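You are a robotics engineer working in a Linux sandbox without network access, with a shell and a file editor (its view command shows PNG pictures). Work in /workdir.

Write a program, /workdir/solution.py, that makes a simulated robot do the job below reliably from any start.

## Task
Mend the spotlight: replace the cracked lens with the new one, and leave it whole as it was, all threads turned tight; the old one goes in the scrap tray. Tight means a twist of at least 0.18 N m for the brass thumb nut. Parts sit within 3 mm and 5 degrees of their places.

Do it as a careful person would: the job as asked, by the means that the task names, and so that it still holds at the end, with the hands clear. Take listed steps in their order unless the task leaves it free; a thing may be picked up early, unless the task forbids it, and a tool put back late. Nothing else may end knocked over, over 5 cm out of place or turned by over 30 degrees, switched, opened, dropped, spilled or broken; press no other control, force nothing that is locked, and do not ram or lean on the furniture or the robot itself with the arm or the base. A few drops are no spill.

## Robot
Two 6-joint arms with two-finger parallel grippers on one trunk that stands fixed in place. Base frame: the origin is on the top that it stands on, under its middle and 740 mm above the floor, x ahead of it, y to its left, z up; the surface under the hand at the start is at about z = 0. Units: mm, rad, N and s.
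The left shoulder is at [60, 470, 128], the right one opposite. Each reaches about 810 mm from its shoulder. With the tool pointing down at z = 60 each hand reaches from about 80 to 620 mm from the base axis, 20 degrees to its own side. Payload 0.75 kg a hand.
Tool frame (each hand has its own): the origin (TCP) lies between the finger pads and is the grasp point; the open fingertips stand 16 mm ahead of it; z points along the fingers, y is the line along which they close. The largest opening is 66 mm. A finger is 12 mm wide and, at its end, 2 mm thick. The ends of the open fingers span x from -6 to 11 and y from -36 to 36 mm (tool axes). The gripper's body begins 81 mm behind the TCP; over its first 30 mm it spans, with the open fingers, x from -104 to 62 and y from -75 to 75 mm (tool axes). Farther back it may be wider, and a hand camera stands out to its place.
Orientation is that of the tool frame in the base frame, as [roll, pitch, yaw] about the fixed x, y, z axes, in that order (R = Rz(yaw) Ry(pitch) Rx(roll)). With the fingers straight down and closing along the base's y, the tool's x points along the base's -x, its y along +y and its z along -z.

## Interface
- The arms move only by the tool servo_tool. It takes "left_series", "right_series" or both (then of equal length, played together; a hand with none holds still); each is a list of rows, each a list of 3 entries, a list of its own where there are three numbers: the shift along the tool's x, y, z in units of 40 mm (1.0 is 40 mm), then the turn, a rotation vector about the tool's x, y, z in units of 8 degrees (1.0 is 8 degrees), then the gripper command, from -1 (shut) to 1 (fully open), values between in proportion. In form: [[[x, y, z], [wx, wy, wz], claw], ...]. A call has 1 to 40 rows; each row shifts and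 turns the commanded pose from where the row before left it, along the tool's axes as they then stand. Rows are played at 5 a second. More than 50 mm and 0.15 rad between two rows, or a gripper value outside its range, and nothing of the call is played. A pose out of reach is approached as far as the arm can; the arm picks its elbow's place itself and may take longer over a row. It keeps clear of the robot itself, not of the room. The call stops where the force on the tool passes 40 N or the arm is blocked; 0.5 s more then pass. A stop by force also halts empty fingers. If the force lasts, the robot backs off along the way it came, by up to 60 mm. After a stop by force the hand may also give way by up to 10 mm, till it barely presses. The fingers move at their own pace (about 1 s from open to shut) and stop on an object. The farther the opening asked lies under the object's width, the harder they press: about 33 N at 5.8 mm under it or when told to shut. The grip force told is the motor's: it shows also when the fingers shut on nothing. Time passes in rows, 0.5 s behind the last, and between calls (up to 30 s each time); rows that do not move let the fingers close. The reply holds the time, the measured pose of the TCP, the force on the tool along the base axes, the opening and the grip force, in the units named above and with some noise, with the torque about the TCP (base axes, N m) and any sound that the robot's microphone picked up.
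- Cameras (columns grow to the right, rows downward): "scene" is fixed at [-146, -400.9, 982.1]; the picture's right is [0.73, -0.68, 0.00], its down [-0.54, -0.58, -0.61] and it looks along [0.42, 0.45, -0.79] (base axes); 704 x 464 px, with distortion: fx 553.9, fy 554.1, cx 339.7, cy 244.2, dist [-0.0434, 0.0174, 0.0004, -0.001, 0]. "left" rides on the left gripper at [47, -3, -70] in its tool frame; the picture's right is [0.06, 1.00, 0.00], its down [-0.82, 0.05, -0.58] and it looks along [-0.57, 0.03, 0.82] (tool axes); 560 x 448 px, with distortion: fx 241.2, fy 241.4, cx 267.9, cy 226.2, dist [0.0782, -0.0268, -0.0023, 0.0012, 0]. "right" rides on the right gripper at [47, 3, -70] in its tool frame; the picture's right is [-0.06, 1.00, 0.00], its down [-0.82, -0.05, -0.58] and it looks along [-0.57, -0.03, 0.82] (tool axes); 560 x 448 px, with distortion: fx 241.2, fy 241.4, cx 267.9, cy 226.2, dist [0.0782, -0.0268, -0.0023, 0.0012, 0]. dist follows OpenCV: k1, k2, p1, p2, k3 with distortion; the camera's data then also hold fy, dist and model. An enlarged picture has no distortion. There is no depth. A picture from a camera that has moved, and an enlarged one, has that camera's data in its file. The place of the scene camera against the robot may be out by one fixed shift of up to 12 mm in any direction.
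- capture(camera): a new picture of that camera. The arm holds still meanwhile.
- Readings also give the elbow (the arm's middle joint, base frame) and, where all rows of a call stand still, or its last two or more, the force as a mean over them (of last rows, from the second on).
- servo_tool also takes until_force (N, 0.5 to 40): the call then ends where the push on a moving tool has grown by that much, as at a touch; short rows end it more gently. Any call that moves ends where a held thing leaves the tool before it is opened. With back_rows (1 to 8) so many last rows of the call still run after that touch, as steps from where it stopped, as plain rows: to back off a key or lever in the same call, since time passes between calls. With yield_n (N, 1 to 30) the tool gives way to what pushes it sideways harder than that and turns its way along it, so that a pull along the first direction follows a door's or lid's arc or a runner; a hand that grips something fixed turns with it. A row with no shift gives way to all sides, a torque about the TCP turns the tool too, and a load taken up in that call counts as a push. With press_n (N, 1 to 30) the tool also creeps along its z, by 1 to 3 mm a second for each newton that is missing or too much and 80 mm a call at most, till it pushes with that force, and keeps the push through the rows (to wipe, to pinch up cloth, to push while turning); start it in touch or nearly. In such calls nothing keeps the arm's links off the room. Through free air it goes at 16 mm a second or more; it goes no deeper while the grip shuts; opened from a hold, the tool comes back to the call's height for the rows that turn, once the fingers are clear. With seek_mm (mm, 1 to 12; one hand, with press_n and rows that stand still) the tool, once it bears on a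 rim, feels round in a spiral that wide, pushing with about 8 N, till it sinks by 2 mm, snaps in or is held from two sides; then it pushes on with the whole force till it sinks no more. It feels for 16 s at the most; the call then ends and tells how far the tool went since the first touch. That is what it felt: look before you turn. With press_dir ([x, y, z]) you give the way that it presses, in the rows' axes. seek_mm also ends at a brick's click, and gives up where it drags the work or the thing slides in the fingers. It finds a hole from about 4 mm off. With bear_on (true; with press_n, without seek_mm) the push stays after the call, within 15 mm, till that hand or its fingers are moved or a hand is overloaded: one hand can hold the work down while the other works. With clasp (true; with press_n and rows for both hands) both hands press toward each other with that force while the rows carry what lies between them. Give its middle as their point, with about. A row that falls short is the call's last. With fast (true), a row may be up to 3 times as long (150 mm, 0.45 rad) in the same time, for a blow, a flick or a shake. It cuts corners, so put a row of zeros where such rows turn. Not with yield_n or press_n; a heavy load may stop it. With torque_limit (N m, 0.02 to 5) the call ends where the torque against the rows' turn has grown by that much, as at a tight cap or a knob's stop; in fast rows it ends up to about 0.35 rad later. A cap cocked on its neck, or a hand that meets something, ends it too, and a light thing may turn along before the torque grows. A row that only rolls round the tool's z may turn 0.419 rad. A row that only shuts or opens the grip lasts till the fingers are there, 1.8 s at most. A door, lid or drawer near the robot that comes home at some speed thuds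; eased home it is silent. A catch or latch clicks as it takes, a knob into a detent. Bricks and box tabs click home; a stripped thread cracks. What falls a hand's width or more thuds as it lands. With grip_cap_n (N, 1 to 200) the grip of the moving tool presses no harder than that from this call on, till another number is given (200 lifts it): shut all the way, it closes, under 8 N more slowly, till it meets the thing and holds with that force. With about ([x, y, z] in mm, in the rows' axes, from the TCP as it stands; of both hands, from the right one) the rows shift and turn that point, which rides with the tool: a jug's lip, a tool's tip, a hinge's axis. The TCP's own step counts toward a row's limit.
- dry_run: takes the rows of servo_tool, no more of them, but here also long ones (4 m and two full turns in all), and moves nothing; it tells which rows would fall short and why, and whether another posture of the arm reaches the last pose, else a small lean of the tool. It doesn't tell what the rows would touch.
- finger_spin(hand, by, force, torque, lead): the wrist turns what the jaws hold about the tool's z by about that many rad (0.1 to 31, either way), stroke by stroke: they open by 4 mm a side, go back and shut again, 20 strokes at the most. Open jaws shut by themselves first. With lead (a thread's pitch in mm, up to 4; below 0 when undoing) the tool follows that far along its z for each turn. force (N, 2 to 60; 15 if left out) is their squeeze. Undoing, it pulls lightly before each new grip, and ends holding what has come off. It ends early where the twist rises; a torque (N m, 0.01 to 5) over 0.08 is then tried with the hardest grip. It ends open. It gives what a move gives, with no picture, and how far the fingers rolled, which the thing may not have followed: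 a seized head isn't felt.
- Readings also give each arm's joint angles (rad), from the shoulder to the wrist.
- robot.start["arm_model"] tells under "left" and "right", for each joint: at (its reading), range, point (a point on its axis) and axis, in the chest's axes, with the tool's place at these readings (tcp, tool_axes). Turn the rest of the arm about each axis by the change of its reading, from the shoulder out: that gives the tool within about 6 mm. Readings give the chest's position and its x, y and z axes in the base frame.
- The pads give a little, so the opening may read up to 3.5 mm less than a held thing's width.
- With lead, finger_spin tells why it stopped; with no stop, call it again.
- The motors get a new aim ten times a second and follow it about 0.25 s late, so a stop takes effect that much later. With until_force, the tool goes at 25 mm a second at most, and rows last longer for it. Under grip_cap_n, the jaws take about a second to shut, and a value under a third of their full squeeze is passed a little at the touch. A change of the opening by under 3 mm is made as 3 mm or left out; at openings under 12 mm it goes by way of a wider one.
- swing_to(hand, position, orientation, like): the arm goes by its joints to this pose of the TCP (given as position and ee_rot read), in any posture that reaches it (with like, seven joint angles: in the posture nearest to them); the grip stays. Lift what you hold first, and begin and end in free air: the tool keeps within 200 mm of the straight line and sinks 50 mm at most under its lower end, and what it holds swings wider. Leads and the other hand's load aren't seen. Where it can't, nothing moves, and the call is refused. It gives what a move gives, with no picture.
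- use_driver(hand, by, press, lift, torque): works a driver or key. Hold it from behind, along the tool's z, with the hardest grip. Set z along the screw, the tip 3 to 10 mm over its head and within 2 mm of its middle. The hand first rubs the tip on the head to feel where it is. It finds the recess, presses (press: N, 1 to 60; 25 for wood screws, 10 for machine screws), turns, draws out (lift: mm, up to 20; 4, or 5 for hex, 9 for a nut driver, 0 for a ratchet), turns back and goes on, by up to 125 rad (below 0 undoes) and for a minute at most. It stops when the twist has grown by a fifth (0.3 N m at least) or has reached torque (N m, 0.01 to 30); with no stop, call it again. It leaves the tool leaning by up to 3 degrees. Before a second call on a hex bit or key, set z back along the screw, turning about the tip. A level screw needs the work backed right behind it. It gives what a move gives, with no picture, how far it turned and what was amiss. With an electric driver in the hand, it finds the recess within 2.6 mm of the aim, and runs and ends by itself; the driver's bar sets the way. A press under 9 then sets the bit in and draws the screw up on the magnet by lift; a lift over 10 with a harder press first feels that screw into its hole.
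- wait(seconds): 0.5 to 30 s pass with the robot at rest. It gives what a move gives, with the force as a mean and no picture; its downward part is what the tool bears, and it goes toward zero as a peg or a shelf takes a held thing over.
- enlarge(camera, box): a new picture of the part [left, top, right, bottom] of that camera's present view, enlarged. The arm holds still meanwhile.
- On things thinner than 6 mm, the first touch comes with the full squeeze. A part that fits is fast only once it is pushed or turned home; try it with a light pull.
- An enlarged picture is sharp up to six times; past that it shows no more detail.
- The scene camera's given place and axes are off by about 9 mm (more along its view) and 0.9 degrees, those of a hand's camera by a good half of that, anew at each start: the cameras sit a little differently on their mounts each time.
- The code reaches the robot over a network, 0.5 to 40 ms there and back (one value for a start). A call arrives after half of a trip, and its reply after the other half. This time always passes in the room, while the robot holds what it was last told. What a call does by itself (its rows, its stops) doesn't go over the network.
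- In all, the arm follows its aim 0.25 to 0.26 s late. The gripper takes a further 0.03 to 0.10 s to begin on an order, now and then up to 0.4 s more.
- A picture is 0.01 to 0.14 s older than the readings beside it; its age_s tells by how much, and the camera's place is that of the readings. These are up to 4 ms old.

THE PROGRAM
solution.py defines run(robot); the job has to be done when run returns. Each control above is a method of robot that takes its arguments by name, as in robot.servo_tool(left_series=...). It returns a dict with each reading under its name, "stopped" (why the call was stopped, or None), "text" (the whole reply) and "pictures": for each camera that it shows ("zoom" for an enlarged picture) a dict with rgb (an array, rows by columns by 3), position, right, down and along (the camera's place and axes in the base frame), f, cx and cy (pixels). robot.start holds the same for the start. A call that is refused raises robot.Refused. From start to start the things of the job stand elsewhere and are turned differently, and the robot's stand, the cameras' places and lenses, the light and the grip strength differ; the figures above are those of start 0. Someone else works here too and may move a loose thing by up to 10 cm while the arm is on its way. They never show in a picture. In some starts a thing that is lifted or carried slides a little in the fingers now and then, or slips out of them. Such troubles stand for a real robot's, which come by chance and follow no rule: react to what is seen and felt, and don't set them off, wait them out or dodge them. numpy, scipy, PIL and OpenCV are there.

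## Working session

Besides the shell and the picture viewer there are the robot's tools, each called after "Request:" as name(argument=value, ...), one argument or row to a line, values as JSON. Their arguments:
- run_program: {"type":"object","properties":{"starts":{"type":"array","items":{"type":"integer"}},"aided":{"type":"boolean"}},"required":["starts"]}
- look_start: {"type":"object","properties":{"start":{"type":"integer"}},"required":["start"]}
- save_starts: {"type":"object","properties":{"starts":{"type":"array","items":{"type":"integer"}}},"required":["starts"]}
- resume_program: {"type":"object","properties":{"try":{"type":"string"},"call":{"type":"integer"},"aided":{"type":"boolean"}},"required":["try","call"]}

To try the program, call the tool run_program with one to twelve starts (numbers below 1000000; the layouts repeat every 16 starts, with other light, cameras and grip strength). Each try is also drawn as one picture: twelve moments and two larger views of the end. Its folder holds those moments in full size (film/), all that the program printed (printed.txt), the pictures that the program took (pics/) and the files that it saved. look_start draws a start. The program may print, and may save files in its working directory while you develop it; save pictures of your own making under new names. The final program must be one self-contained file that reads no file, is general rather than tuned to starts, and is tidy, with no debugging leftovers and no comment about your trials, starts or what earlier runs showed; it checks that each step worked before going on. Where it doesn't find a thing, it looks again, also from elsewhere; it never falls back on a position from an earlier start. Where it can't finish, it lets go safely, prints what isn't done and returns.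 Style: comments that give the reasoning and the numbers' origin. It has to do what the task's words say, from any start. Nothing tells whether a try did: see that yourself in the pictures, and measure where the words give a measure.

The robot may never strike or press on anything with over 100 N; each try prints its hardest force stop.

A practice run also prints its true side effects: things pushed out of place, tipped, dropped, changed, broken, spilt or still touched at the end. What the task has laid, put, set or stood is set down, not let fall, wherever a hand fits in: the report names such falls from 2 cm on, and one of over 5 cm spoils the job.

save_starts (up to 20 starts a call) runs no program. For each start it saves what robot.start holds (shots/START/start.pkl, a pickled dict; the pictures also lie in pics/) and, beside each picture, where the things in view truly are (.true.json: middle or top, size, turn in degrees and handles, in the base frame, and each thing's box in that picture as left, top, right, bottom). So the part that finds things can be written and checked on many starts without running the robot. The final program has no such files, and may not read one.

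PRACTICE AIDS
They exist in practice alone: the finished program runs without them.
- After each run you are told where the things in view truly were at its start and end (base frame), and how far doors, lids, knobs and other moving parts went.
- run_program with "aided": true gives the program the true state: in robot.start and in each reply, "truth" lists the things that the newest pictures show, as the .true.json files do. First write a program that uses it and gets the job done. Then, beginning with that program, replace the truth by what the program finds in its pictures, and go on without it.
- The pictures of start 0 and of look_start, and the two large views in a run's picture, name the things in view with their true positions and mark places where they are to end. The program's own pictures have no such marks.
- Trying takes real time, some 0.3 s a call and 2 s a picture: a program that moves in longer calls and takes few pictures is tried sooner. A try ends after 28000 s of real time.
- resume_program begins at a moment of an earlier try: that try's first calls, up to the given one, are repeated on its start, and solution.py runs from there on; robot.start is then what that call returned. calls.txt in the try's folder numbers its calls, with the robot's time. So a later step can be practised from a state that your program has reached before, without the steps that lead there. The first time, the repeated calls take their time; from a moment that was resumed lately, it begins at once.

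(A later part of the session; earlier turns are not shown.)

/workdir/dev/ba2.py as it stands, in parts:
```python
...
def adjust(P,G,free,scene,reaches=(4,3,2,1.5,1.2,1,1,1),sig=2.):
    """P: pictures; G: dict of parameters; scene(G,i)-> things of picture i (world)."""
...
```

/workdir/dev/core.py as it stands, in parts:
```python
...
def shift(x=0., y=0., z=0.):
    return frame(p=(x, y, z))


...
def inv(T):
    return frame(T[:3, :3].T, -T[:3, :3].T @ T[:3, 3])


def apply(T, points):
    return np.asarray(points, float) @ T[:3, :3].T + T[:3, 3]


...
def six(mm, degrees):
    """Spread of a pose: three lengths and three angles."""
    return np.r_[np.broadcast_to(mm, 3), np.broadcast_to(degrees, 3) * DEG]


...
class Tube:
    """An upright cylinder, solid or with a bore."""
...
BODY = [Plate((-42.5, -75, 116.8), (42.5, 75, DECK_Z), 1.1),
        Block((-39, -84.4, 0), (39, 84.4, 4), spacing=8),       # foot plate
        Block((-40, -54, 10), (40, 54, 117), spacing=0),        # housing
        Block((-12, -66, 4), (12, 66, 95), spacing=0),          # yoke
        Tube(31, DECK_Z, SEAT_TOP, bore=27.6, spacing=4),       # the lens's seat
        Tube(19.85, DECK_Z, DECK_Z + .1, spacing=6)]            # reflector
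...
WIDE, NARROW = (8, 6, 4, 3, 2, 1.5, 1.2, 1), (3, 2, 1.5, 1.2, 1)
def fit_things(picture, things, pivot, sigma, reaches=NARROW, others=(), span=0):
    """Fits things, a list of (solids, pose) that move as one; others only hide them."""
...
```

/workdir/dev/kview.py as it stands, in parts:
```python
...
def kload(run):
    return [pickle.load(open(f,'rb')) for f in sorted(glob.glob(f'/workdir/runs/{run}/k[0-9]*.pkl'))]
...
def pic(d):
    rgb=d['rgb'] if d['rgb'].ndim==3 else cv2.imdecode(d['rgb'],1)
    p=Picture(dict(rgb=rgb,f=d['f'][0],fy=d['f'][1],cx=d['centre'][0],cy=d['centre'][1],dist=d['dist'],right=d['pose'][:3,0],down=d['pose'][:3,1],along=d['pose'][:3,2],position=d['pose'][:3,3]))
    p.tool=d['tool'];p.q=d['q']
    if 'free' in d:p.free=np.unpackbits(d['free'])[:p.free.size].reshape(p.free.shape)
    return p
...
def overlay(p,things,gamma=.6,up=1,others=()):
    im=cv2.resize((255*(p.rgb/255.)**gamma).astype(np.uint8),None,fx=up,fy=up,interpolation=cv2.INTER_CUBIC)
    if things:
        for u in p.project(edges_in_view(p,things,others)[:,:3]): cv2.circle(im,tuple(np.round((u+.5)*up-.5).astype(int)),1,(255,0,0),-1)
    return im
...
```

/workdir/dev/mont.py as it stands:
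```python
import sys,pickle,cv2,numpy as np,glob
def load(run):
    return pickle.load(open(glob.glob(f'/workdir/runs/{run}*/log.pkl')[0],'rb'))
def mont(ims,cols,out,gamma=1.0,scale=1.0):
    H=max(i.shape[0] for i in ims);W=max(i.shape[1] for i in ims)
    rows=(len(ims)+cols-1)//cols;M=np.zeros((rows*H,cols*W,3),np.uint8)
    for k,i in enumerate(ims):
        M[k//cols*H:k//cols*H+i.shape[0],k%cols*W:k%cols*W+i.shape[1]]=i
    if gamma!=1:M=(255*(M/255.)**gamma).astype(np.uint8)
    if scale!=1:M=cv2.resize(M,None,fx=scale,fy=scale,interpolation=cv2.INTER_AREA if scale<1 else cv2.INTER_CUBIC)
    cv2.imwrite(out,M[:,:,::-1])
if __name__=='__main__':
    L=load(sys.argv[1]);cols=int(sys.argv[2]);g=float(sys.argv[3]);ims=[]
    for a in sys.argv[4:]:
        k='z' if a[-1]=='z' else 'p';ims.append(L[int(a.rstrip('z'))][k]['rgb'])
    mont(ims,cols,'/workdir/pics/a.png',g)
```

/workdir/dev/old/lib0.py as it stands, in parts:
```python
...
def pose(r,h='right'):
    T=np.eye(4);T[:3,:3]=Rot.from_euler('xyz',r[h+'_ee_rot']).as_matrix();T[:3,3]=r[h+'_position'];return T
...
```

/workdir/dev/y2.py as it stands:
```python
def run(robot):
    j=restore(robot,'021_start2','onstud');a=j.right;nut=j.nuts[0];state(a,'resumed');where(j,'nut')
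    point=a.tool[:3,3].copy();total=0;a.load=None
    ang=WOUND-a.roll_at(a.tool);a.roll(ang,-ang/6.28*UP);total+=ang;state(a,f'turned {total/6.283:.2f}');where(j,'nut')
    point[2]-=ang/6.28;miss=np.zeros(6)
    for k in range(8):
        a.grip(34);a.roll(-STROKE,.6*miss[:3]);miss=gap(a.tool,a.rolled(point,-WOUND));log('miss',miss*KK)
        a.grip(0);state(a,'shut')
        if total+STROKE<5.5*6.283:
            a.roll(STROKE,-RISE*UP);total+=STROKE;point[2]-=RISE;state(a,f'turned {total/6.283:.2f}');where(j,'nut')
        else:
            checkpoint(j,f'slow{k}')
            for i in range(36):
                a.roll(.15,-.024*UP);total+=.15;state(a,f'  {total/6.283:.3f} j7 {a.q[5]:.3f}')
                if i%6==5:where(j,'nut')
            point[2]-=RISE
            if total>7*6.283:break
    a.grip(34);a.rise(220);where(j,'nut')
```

View /workdir/pics/a.png

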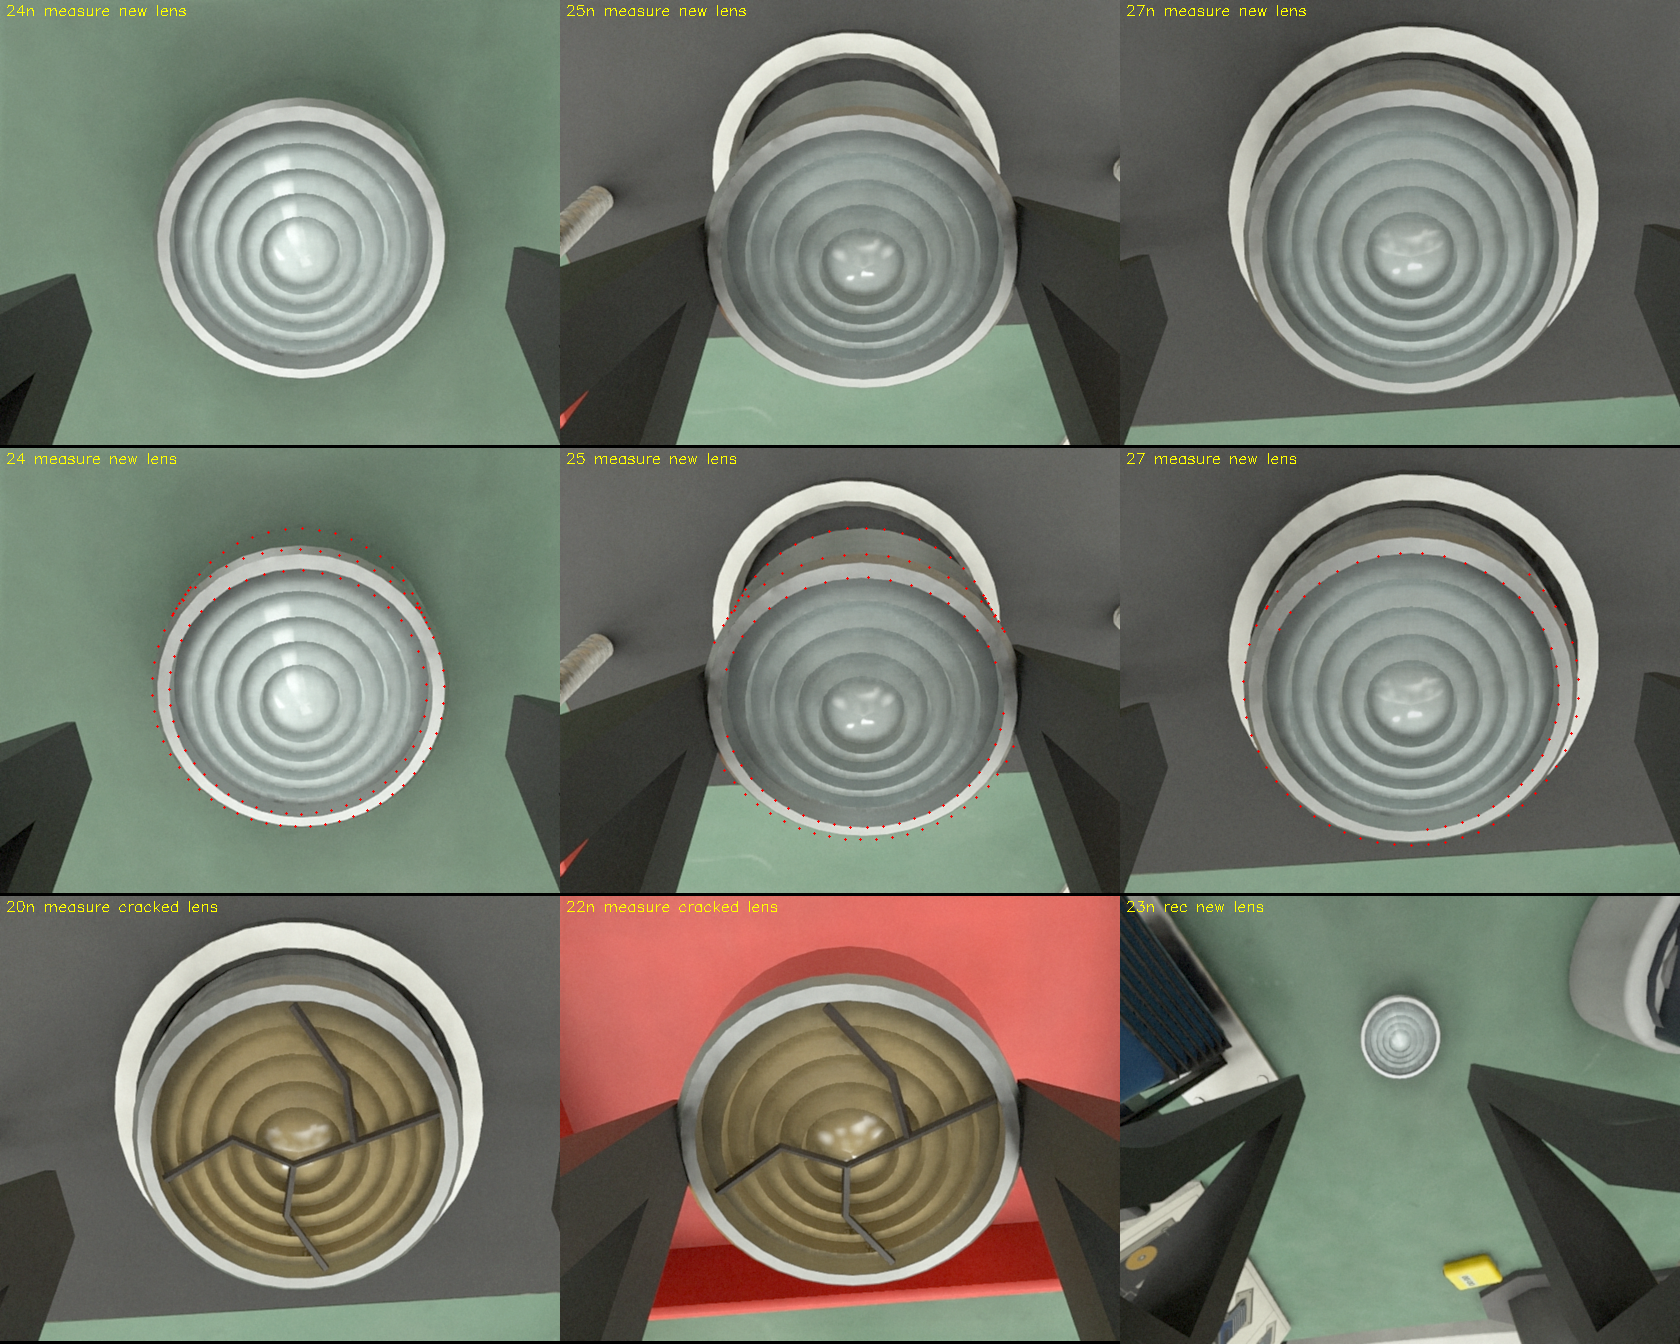

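```bash
cd /workdir/dev; python3 kview.py 021_start6 | tr -d "'" ; python3 kview.py 021_start13 | tr -d "'"; cat > t30.py <<'E'
from ba2 import *
class Circle(Tube):
    def __init__(s,r,z,n=60):
        s.r=r;s.z=(z,z);s.pose=np.eye(4);s.bores=[];s.spacing=0
        a=(np.arange(n)+.5)*2*np.pi/n;c,sn=np.cos(a),np.sin(a);s.lines=np.c_[r*c,r*sn,z+0*a,-sn,c,0*a]
    def span(s,eye,rays): return np.ones(len(rays)),np.zeros(len(rays))
def lens(G):
    return [Circle(G['ri'],G['zt']),Circle(G['rf'],G['zt']),Circle(26,G['zb']),Circle(26,G['z0']),Tube(26,G['z0'],G['zb']-2,spacing=0),Tube(G['rf'],5,G['zt'],bore=G['ri'],spacing=0)]
P=[];S=[]
for run in('021_start2','021_start6','021_start13'):
    K=kload(run)
    idx=[i for i,k in enumerate(K) if k['tag']=='measure cracked lens'][:1]+[i for i,k in enumerate(K) if k['tag']=='measure new lens'][-1:]
    for i in idx:
        P.append(pic(K[i]));S.append((K[i]['things'][0][1],K[i]['others'][0][1]))
G=dict(ri=23,rf=25,zt=18,zb=17,z0=1)
for i in range(len(P)):
    l=inv(S[i][1])@S[i][0];G[f'x{i}']=l[0,3];G[f'y{i}']=l[1,3]
def scene(G,i): return [(BODY,S[i][1]),(lens(G),S[i][1]@shift(G[f'x{i}'],G[f'y{i}'],125))]
adjust(P,G,list(G),scene,reaches=(3,2,2,1.5,1.2,1,1,1))
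mont([overlay(p,scene(G,i),.7) for i,p in enumerate(P)],3,'/workdir/pics/a.png')
E
python3 t30.py
```

```text
[(0, fingers), (1, scene), (2, sight), (3, sight), (4, sight), (5, sight), (6, sight), (7, sight), (8, scene), (9, sight), (10, measure right nut), (11, sight), (12, measure left nut), (13, sight), (14, measure shade), (15, measure shade), (16, sight), (17, measure retainer), (18, measure retainer), (19, sight), (20, measure cracked lens), (21, measure cracked lens), (22, rec new lens), (23, measure new lens), (24, measure new lens), (25, seat new lens), (26, measure new lens), (27, rec retainer), (28, measure retainer), (29, measure retainer), (30, seat retainer), (31, measure retainer), (32, rec shade), (33, measure shade), (34, measure shade), (35, seat shade), (36, measure shade), (37, rec right nut), (38, measure right nut), (39, measure right nut), (40, seat right nut), (41, measure right nut), (42, seat right nut)]
[(0, fingers), (1, scene), (2, sight), (3, sight), (4, sight), (5, sight), (6, sight), (7, sight), (8, scene), (9, sight), (10, measure right nut), (11, sight), (12, measure left nut), (13, sight), (14, measure shade), (15, measure shade), (16, sight), (17, measure retainer), (18, measure retainer), (19, sight), (20, measure cracked lens), (21, scene), (22, measure cracked lens), (23, rec new lens), (24, measure new lens), (25, measure new lens), (26, seat new lens), (27, measure new lens), (28, rec retainer), (29, measure retainer), (30, measure retainer), (31, seat retainer), (32, measure retainer), (33, rec shade), (34, measure shade), (35, measure shade), (36, seat shade), (37, measure shade), (38, rec right nut), (39, measure right nut), (40, measure right nut), (41, seat right nut)]
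scores [0.86 0.85 0.87 0.87 0.86 0.84]
ri=22.93±0.01  rf=25.02±0.01  zt=17.73±0.07  zb=16.43±0.06  z0=0.88±0.18  x0=0.06±0.04  y0=0.01±0.05  x1=0.13±0.04  y1=-0.65±0.05  x2=0.06±0.04  y2=0.01±0.04  x3=-0.16±0.06  y3=-0.49±0.07  x4=0.08±0.04  y4=0.01±0.04  x5=0.60±0.05  y5=0.55±0.04
0 [-0.03  0.6   0.41  0.16  0.14  0.15]
1 [-0.15  0.59  0.53  0.14  0.13  0.12]
2 [ 0.36  0.17  0.52  0.06 -0.03 -0.  ]
3 [-0.58  0.33  0.94  0.09  0.58 -0.53]
4 [ 0.77  0.15  0.62 -0.02  0.02 -0.12]
5 [ 0.73  0.04  0.41 -0.13  0.05 -0.22]
```

View /workdir/pics/a.png

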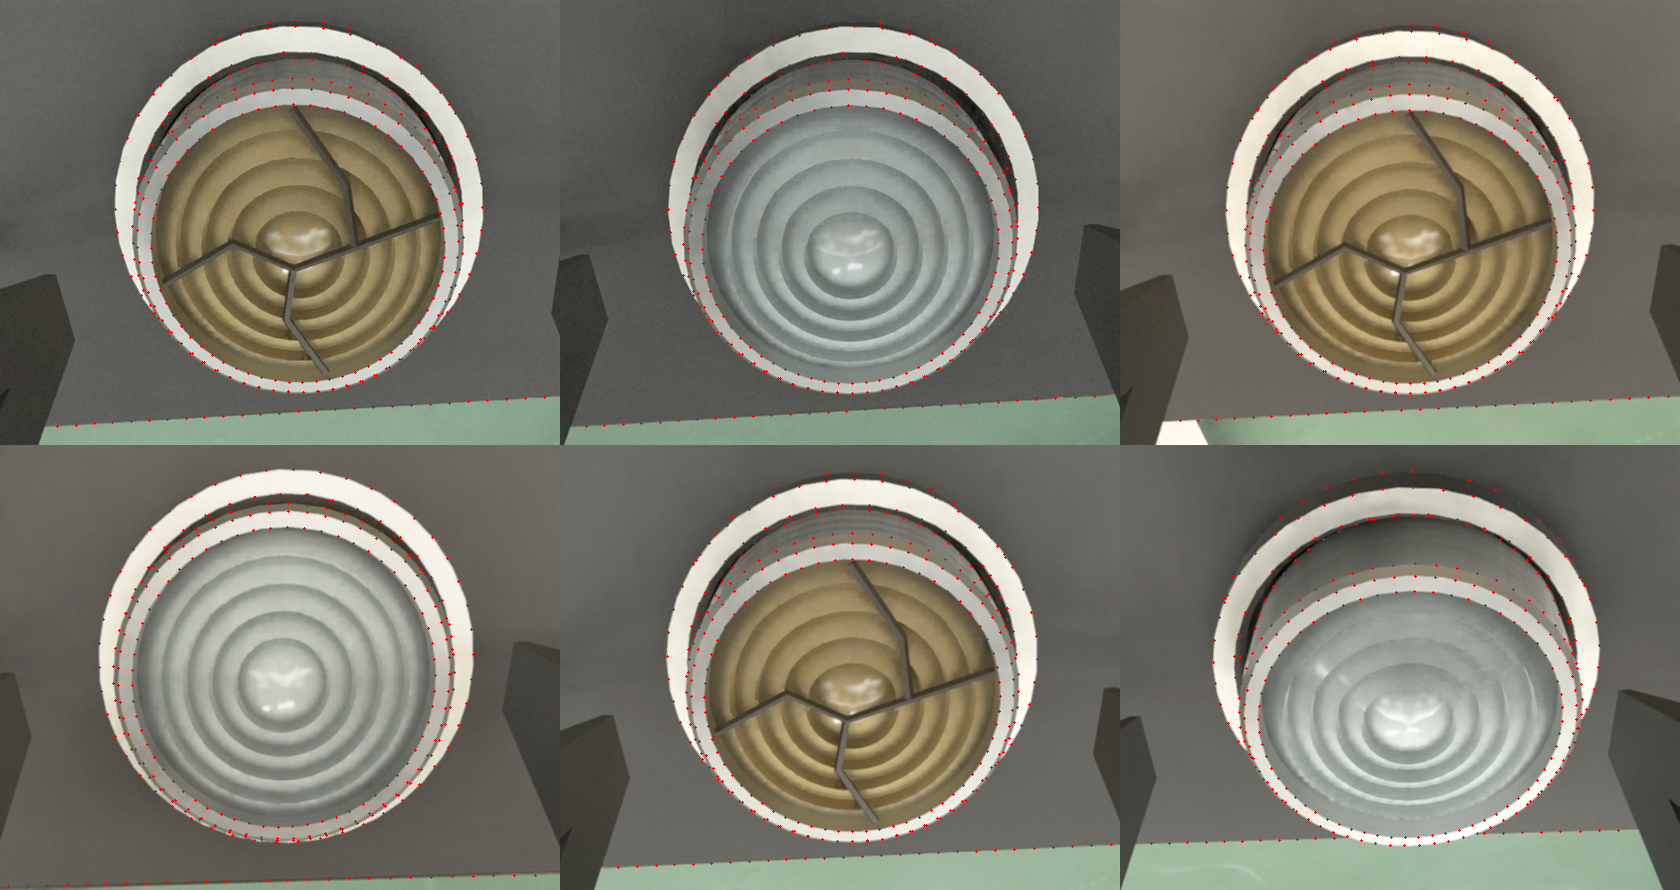

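```bash
cd /workdir/dev; python3 kview.py 021_start2 3 10n 39n 40n 10 39 40 021_start6:38n 021_start13:39n 021_start13:40n
```

```text
(no output)
```

View /workdir/pics/a.png

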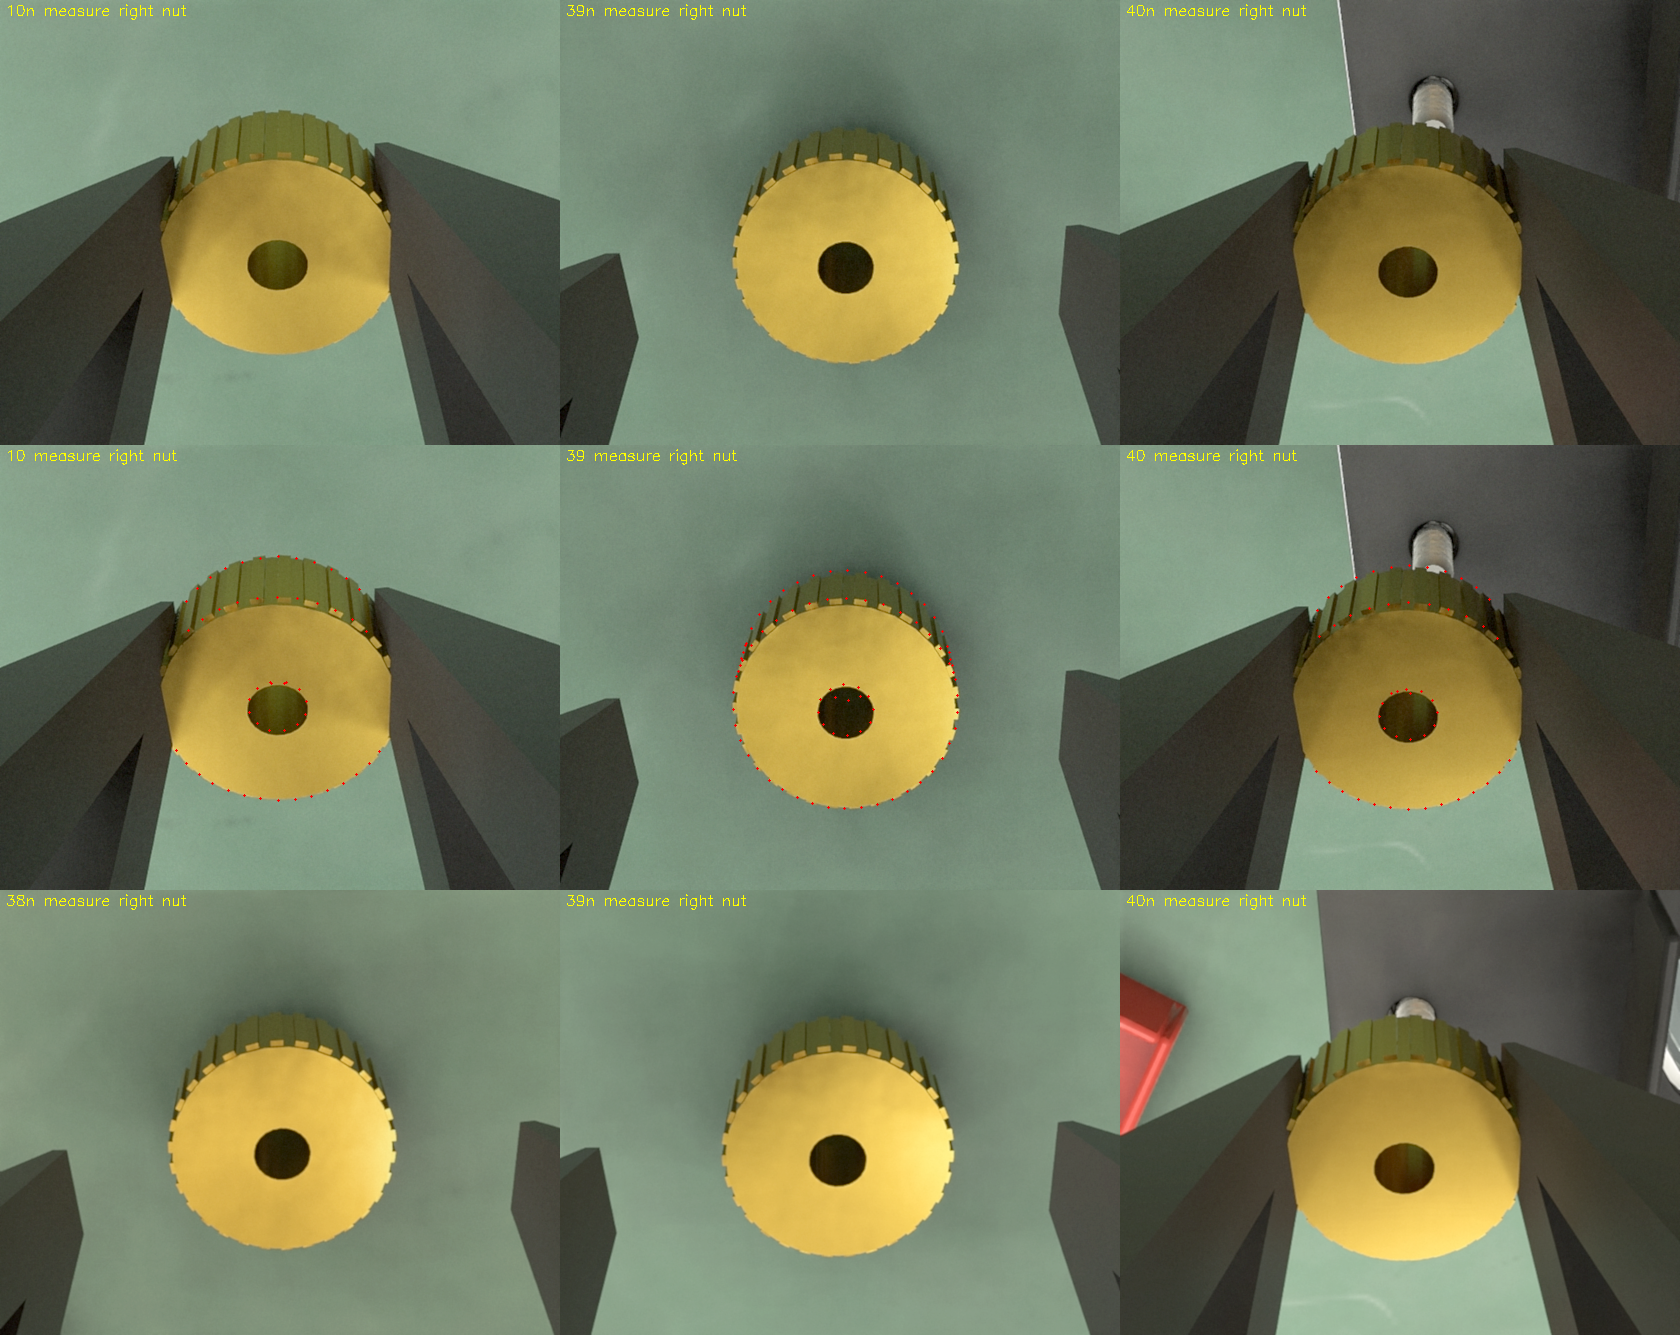

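```bash
cd /workdir/dev; cat > t31.py <<'E'
from ba2 import *
class Circle(Tube):
    def __init__(s,r,z,n=60):
        s.r=r;s.z=(z,z);s.pose=np.eye(4);s.bores=[];s.spacing=0
        a=(np.arange(n)+.5)*2*np.pi/n;c,sn=np.cos(a),np.sin(a);s.lines=np.c_[r*c,r*sn,z+0*a,-sn,c,0*a]
    def span(s,eye,rays): return np.ones(len(rays)),np.zeros(len(rays))
def nut(G):
    return [Circle(G['rt'],G['zt']),Circle(G['rb'],G['zt'],24),Circle(G['r0'],G['z0']),Tube(G['rt'],G['z0'],G['zt'],spacing=0)]
P=[];S=[]
for run in('021_start2','021_start6','021_start13','021_start5'):
    K=kload(run)
    for i in (3,4,5,6,9):
        P.append(pic(K[i]));S.append(K[i]['things'])
G=dict(rt=12.7,rb=3.2,zt=17,r0=12.9,z0=6.5)
def scene(G,i): return [(nut(G) if n=='NUT' else getattr(core,n),p) for n,p in S[i] if n!='LENS']
G=adjust(P,G,list(G),scene,reaches=(2,1.5,1.2,1,1))
mont([overlay(p,scene(G,i),.7) for i,p in enumerate(P) if i%5==4],2,'/workdir/pics/a.png')
P=[];S=[]
for run in('021_start2','021_start6','021_start13'):
    K=kload(run)
    for k in K:
        if k['tag'].startswith('measure') and 'nut' in k['tag']:P.append(pic(k));S.append(k['things'])
adjust(P,G,['rb','r0','z0'],scene,reaches=(6,4,3,2,1.5,1.2,1,1))
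E
python3 t31.py | grep -v '^[0-9] \|^1[0-9] ' ; python3 t31.py | tail -13
```

```text
scores [0.77 0.75 0.74 0.79 0.77 0.72 0.69 0.74 0.74 0.72 0.74 0.73 0.76 0.67 0.71 0.84 0.81 0.73 0.8  0.75]
rt=13.21±0.01  rb=3.19±0.02  zt=16.68±0.04  r0=12.90±2.00  z0=6.50±2.00
scores [0.5  0.78 0.54 0.53 0.88 0.48 0.54 0.92 0.88 0.92 0.8  0.53 0.92]
rb=3.37±0.01  r0=12.90±2.00  z0=6.50±2.00
0 [-1.16 -0.94  1.52 -1.88  2.41  0.03]
1 [ 0.02  0.21 -0.1   0.5   0.96  0.01]
2 [-0.08  0.07 -0.25 -0.47  1.1   0.  ]
3 [-0.39  0.09  0.36  0.29  1.48 -0.01]
4 [ 1.22  0.93 -1.48  0.66 -0.96  0.  ]
5 [-0.73  0.06  0.58  0.4   2.69  0.01]
6 [ 0.23  0.24 -0.62 -0.29  0.37 -0.  ]
7 [ 2.3   0.07 -2.53  0.23 -1.3   0.01]
8 [ 1.95 -0.03 -2.   -0.3  -1.55  0.01]
9 [ 1.51  0.68 -1.71  0.65 -1.09 -0.02]
10 [ 0.14  0.34 -0.41 -0.56  0.66  0.  ]
11 [-0.16 -0.09  0.06 -0.49  0.95 -0.  ]
12 [ 2.09 -0.02 -2.33  0.17 -1.19 -0.  ]
```

View /workdir/pics/a.png

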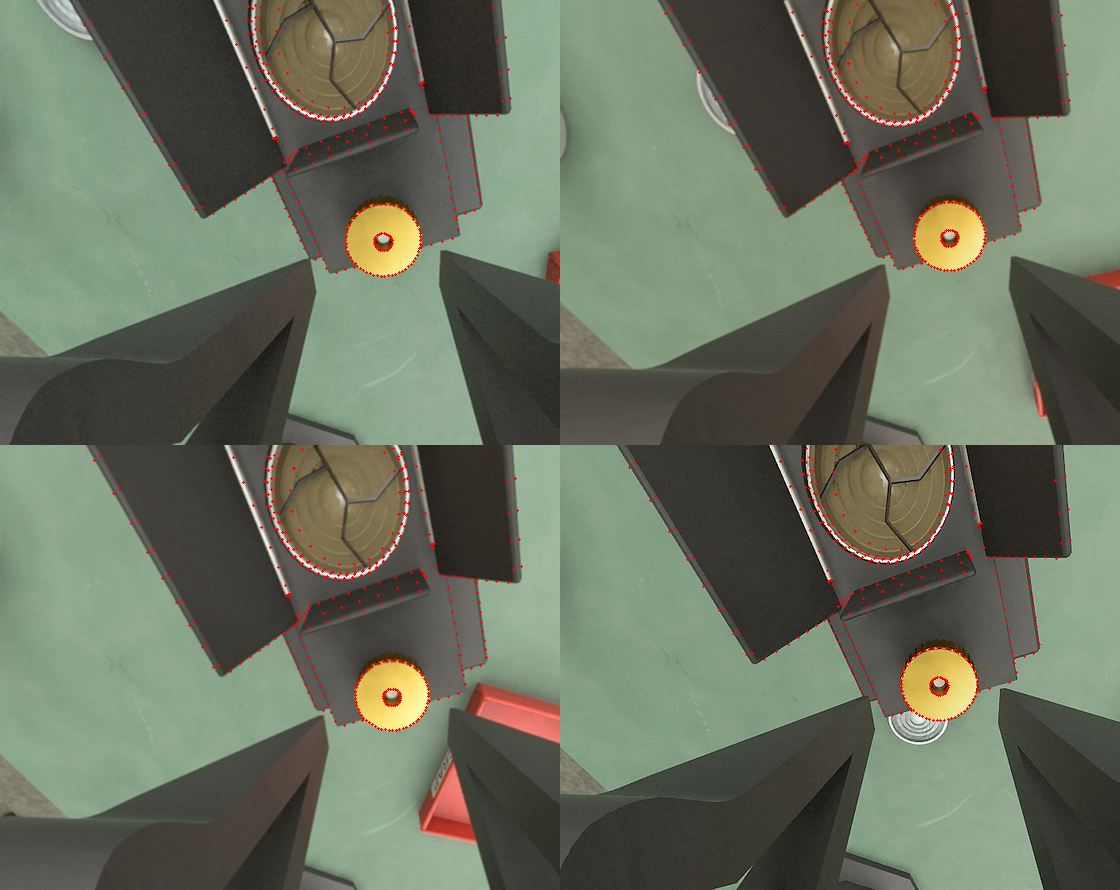

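```bash
cd /workdir/dev; cat > t32.py <<'E'
from ba2 import *
import core
from t31h import *
NUT2=[Tube(13,16.7,16.8,bore=3.3,spacing=2),Tube(13,6.5,16.7,spacing=0)]
P=[];S=[]
for run in('021_start2','021_start6','021_start13','021_start5'):
    for k in kload(run):
        if k['tag'].startswith('measure') and 'nut' in k['tag']:
            p=pic(k);pose=k['things'][0][1];mid=apply(pose,(0,0,17));d=p.pose[:3,3]-mid;d/=np.linalg.norm(d)
            res=[]
            for s in(-6,-4,-2,0,2,4):
                q=shift(*(s*d))@pose
                for R in (WIDE[1:],WIDE[3:]):
                    f=fit_things(p,[(NUT2,q)],apply(q,(0,0,17)),six(2.,1.),R);res.append((f.score,(apply(f.motion@q,(0,0,17))-mid)@d,f.motion@q))
            print(' '.join(f'{a:.2f}/{b:4.1f}' for a,b,_ in res))
            P.append(p);S.append(max(res,key=lambda r:r[0])[2])
def nut(G): return [Circle(13,16.8),Circle(G['rb'],16.8,24),Circle(G['r0'],G['z0']),Tube(13,G['z0']+.1,16.8,spacing=0)]
def scene(G,i): return [(nut(G),S[i])]
G=adjust(P,dict(rb=3.3,r0=13.3,z0=7),['rb','z0'],scene,reaches=(4,3,2,1.5,1.2,1,1))
mont([overlay(p,scene(G,i),.7) for i,p in enumerate(P)][:9],3,'/workdir/pics/a.png')
E
cat > t31h.py <<'E'
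from ba2 import *
class Circle(Tube):
    def __init__(s,r,z,n=60):
        s.r=r;s.z=(z,z);s.pose=np.eye(4);s.bores=[];s.spacing=0
        a=(np.arange(n)+.5)*2*np.pi/n;c,sn=np.cos(a),np.sin(a);s.lines=np.c_[r*c,r*sn,z+0*a,-sn,c,0*a]
    def span(s,eye,rays): return np.ones(len(rays)),np.zeros(len(rays))
E
python3 t32.py
```

```text
0.75/-1.3 0.75/-1.3 0.77/-1.1 0.77/-1.1 0.78/-0.9 0.78/-0.9 0.51/ 1.3 0.51/ 1.3 0.52/ 1.4 0.52/ 1.4 0.52/ 1.5 0.52/ 1.6
0.73/-0.3 0.73/-0.3 0.73/-0.1 0.73/-0.2 0.73/-0.0 0.74/-0.1 0.72/ 0.4 0.72/ 0.4 0.72/ 0.6 0.73/ 0.6 0.51/ 2.6 0.51/ 2.6
0.79/-2.8 0.78/-2.8 0.78/-2.7 0.78/-2.7 0.78/-2.6 0.78/-2.5 0.63/ 1.2 0.64/ 1.2 0.65/ 1.3 0.65/ 1.3 0.65/ 1.3 0.65/ 1.3
0.80/-1.7 0.80/-1.7 0.81/-1.6 0.82/-1.6 0.82/-1.5 0.81/-1.5 0.54/ 0.9 0.53/ 0.9 0.53/ 1.1 0.53/ 1.1 0.51/ 1.1 0.51/ 1.1
0.87/-0.4 0.88/-0.4 0.87/-0.3 0.87/-0.3 0.88/-0.2 0.88/-0.2 0.87/-0.1 0.87/-0.1 0.87/ 0.1 0.86/ 0.1 0.51/ 2.9 0.51/ 2.9
0.81/-1.8 0.81/-1.8 0.82/-1.7 0.82/-1.7 0.82/-1.7 0.82/-1.6 0.50/ 1.2 0.50/ 1.1 0.50/ 1.3 0.50/ 1.4 0.51/ 1.5 0.51/ 1.5
0.79/-3.2 0.79/-3.1 0.80/-3.1 0.79/-3.1 0.78/-2.9 0.63/ 0.9 0.63/ 0.9 0.64/ 0.9 0.65/ 1.0 0.63/ 1.0 0.63/ 1.0 0.63/ 1.0
0.86/-1.3 0.86/-1.3 0.86/-1.2 0.86/-1.2 0.86/-1.1 0.86/-1.1 0.86/-0.9 0.86/-0.9 0.86/-0.8 0.50/ 2.0 0.49/ 2.2 0.49/ 2.2
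0.84/-0.6 0.84/-0.6 0.85/-0.5 0.84/-0.5 0.85/-0.4 0.85/-0.4 0.85/-0.3 0.85/-0.3 0.85/-0.2 0.85/-0.2 0.71/ 1.2 0.47/ 2.8
0.85/-0.4 0.85/-0.4 0.85/-0.3 0.85/-0.3 0.85/-0.1 0.85/-0.1 0.85/-0.0 0.85/-0.0 0.85/ 0.1 0.85/ 0.2 0.84/ 0.3 0.47/ 2.9
0.85/-0.6 0.85/-0.6 0.86/-0.5 0.86/-0.5 0.86/-0.3 0.86/-0.3 0.85/-0.2 0.77/ 0.7 0.54/ 2.0 0.55/ 2.0 0.55/ 2.2 0.55/ 2.2
0.80/-2.5 0.80/-2.5 0.80/-2.4 0.80/-2.4 0.80/-2.4 0.80/-2.4 0.55/ 1.5 0.54/ 1.5 0.55/ 1.6 0.55/ 1.6 0.55/ 1.6 0.55/ 1.6
0.89/-1.2 0.89/-1.2 0.89/-1.1 0.89/-1.1 0.89/-1.0 0.90/-1.0 0.89/-0.8 0.89/-0.8 0.89/-0.7 0.48/ 2.0 0.46/ 2.1 0.46/ 2.1
0.77/-0.7 0.77/-0.7 0.77/-0.6 0.77/-0.6 0.77/-0.5 0.77/-0.5 0.77/-0.2 0.77/-0.1 0.72/ 0.3 0.71/ 0.8 0.46/ 2.5 0.46/ 2.6
0.77/-1.6 0.77/-1.6 0.77/-1.5 0.77/-1.5 0.78/-1.4 0.69/-0.8 0.54/ 0.7 0.54/ 0.7 0.56/ 1.2 0.54/ 1.2 0.54/ 1.2 0.54/ 1.2
scores [0.82 0.73 0.68 0.81 0.78 0.81 0.64 0.84 0.8  0.79 0.8  0.66 0.79 0.75 0.79]
rb=3.34±0.01  z0=6.35±0.09
0 [-0.57 -0.5   0.69 -0.74  0.82  0.02]
1 [ 0.24  0.1  -0.28  0.14 -0.45 -0.01]
2 [ 0.03  0.02 -0.07  0.06 -0.13 -0.  ]
3 [ 0.01  0.02 -0.07  0.13 -0.    0.  ]
4 [ 0.38  0.32 -0.46  0.49 -0.59  0.  ]
5 [-0.28  0.02  0.22  0.14  0.44  0.01]
6 [ 0.06  0.17 -0.2   0.46 -0.01  0.  ]
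7 [ 0.24  0.03 -0.27  0.07 -0.33 -0.  ]
8 [ 0.    0.   -0.03 -0.03 -0.03  0.  ]
9 [ 0.19  0.04 -0.2   0.02 -0.34 -0.01]
10 [ 0.06  0.09 -0.11  0.19 -0.14 -0.  ]
11 [-0.03  0.04 -0.02  0.21  0.02 -0.  ]
12 [ 0.49 -0.01 -0.51  0.02 -0.73  0.  ]
13 [ 0.38  0.68 -0.74  1.32 -0.53 -0.  ]
14 [-0.05  0.01 -0.    0.01  0.09 -0.  ]
```

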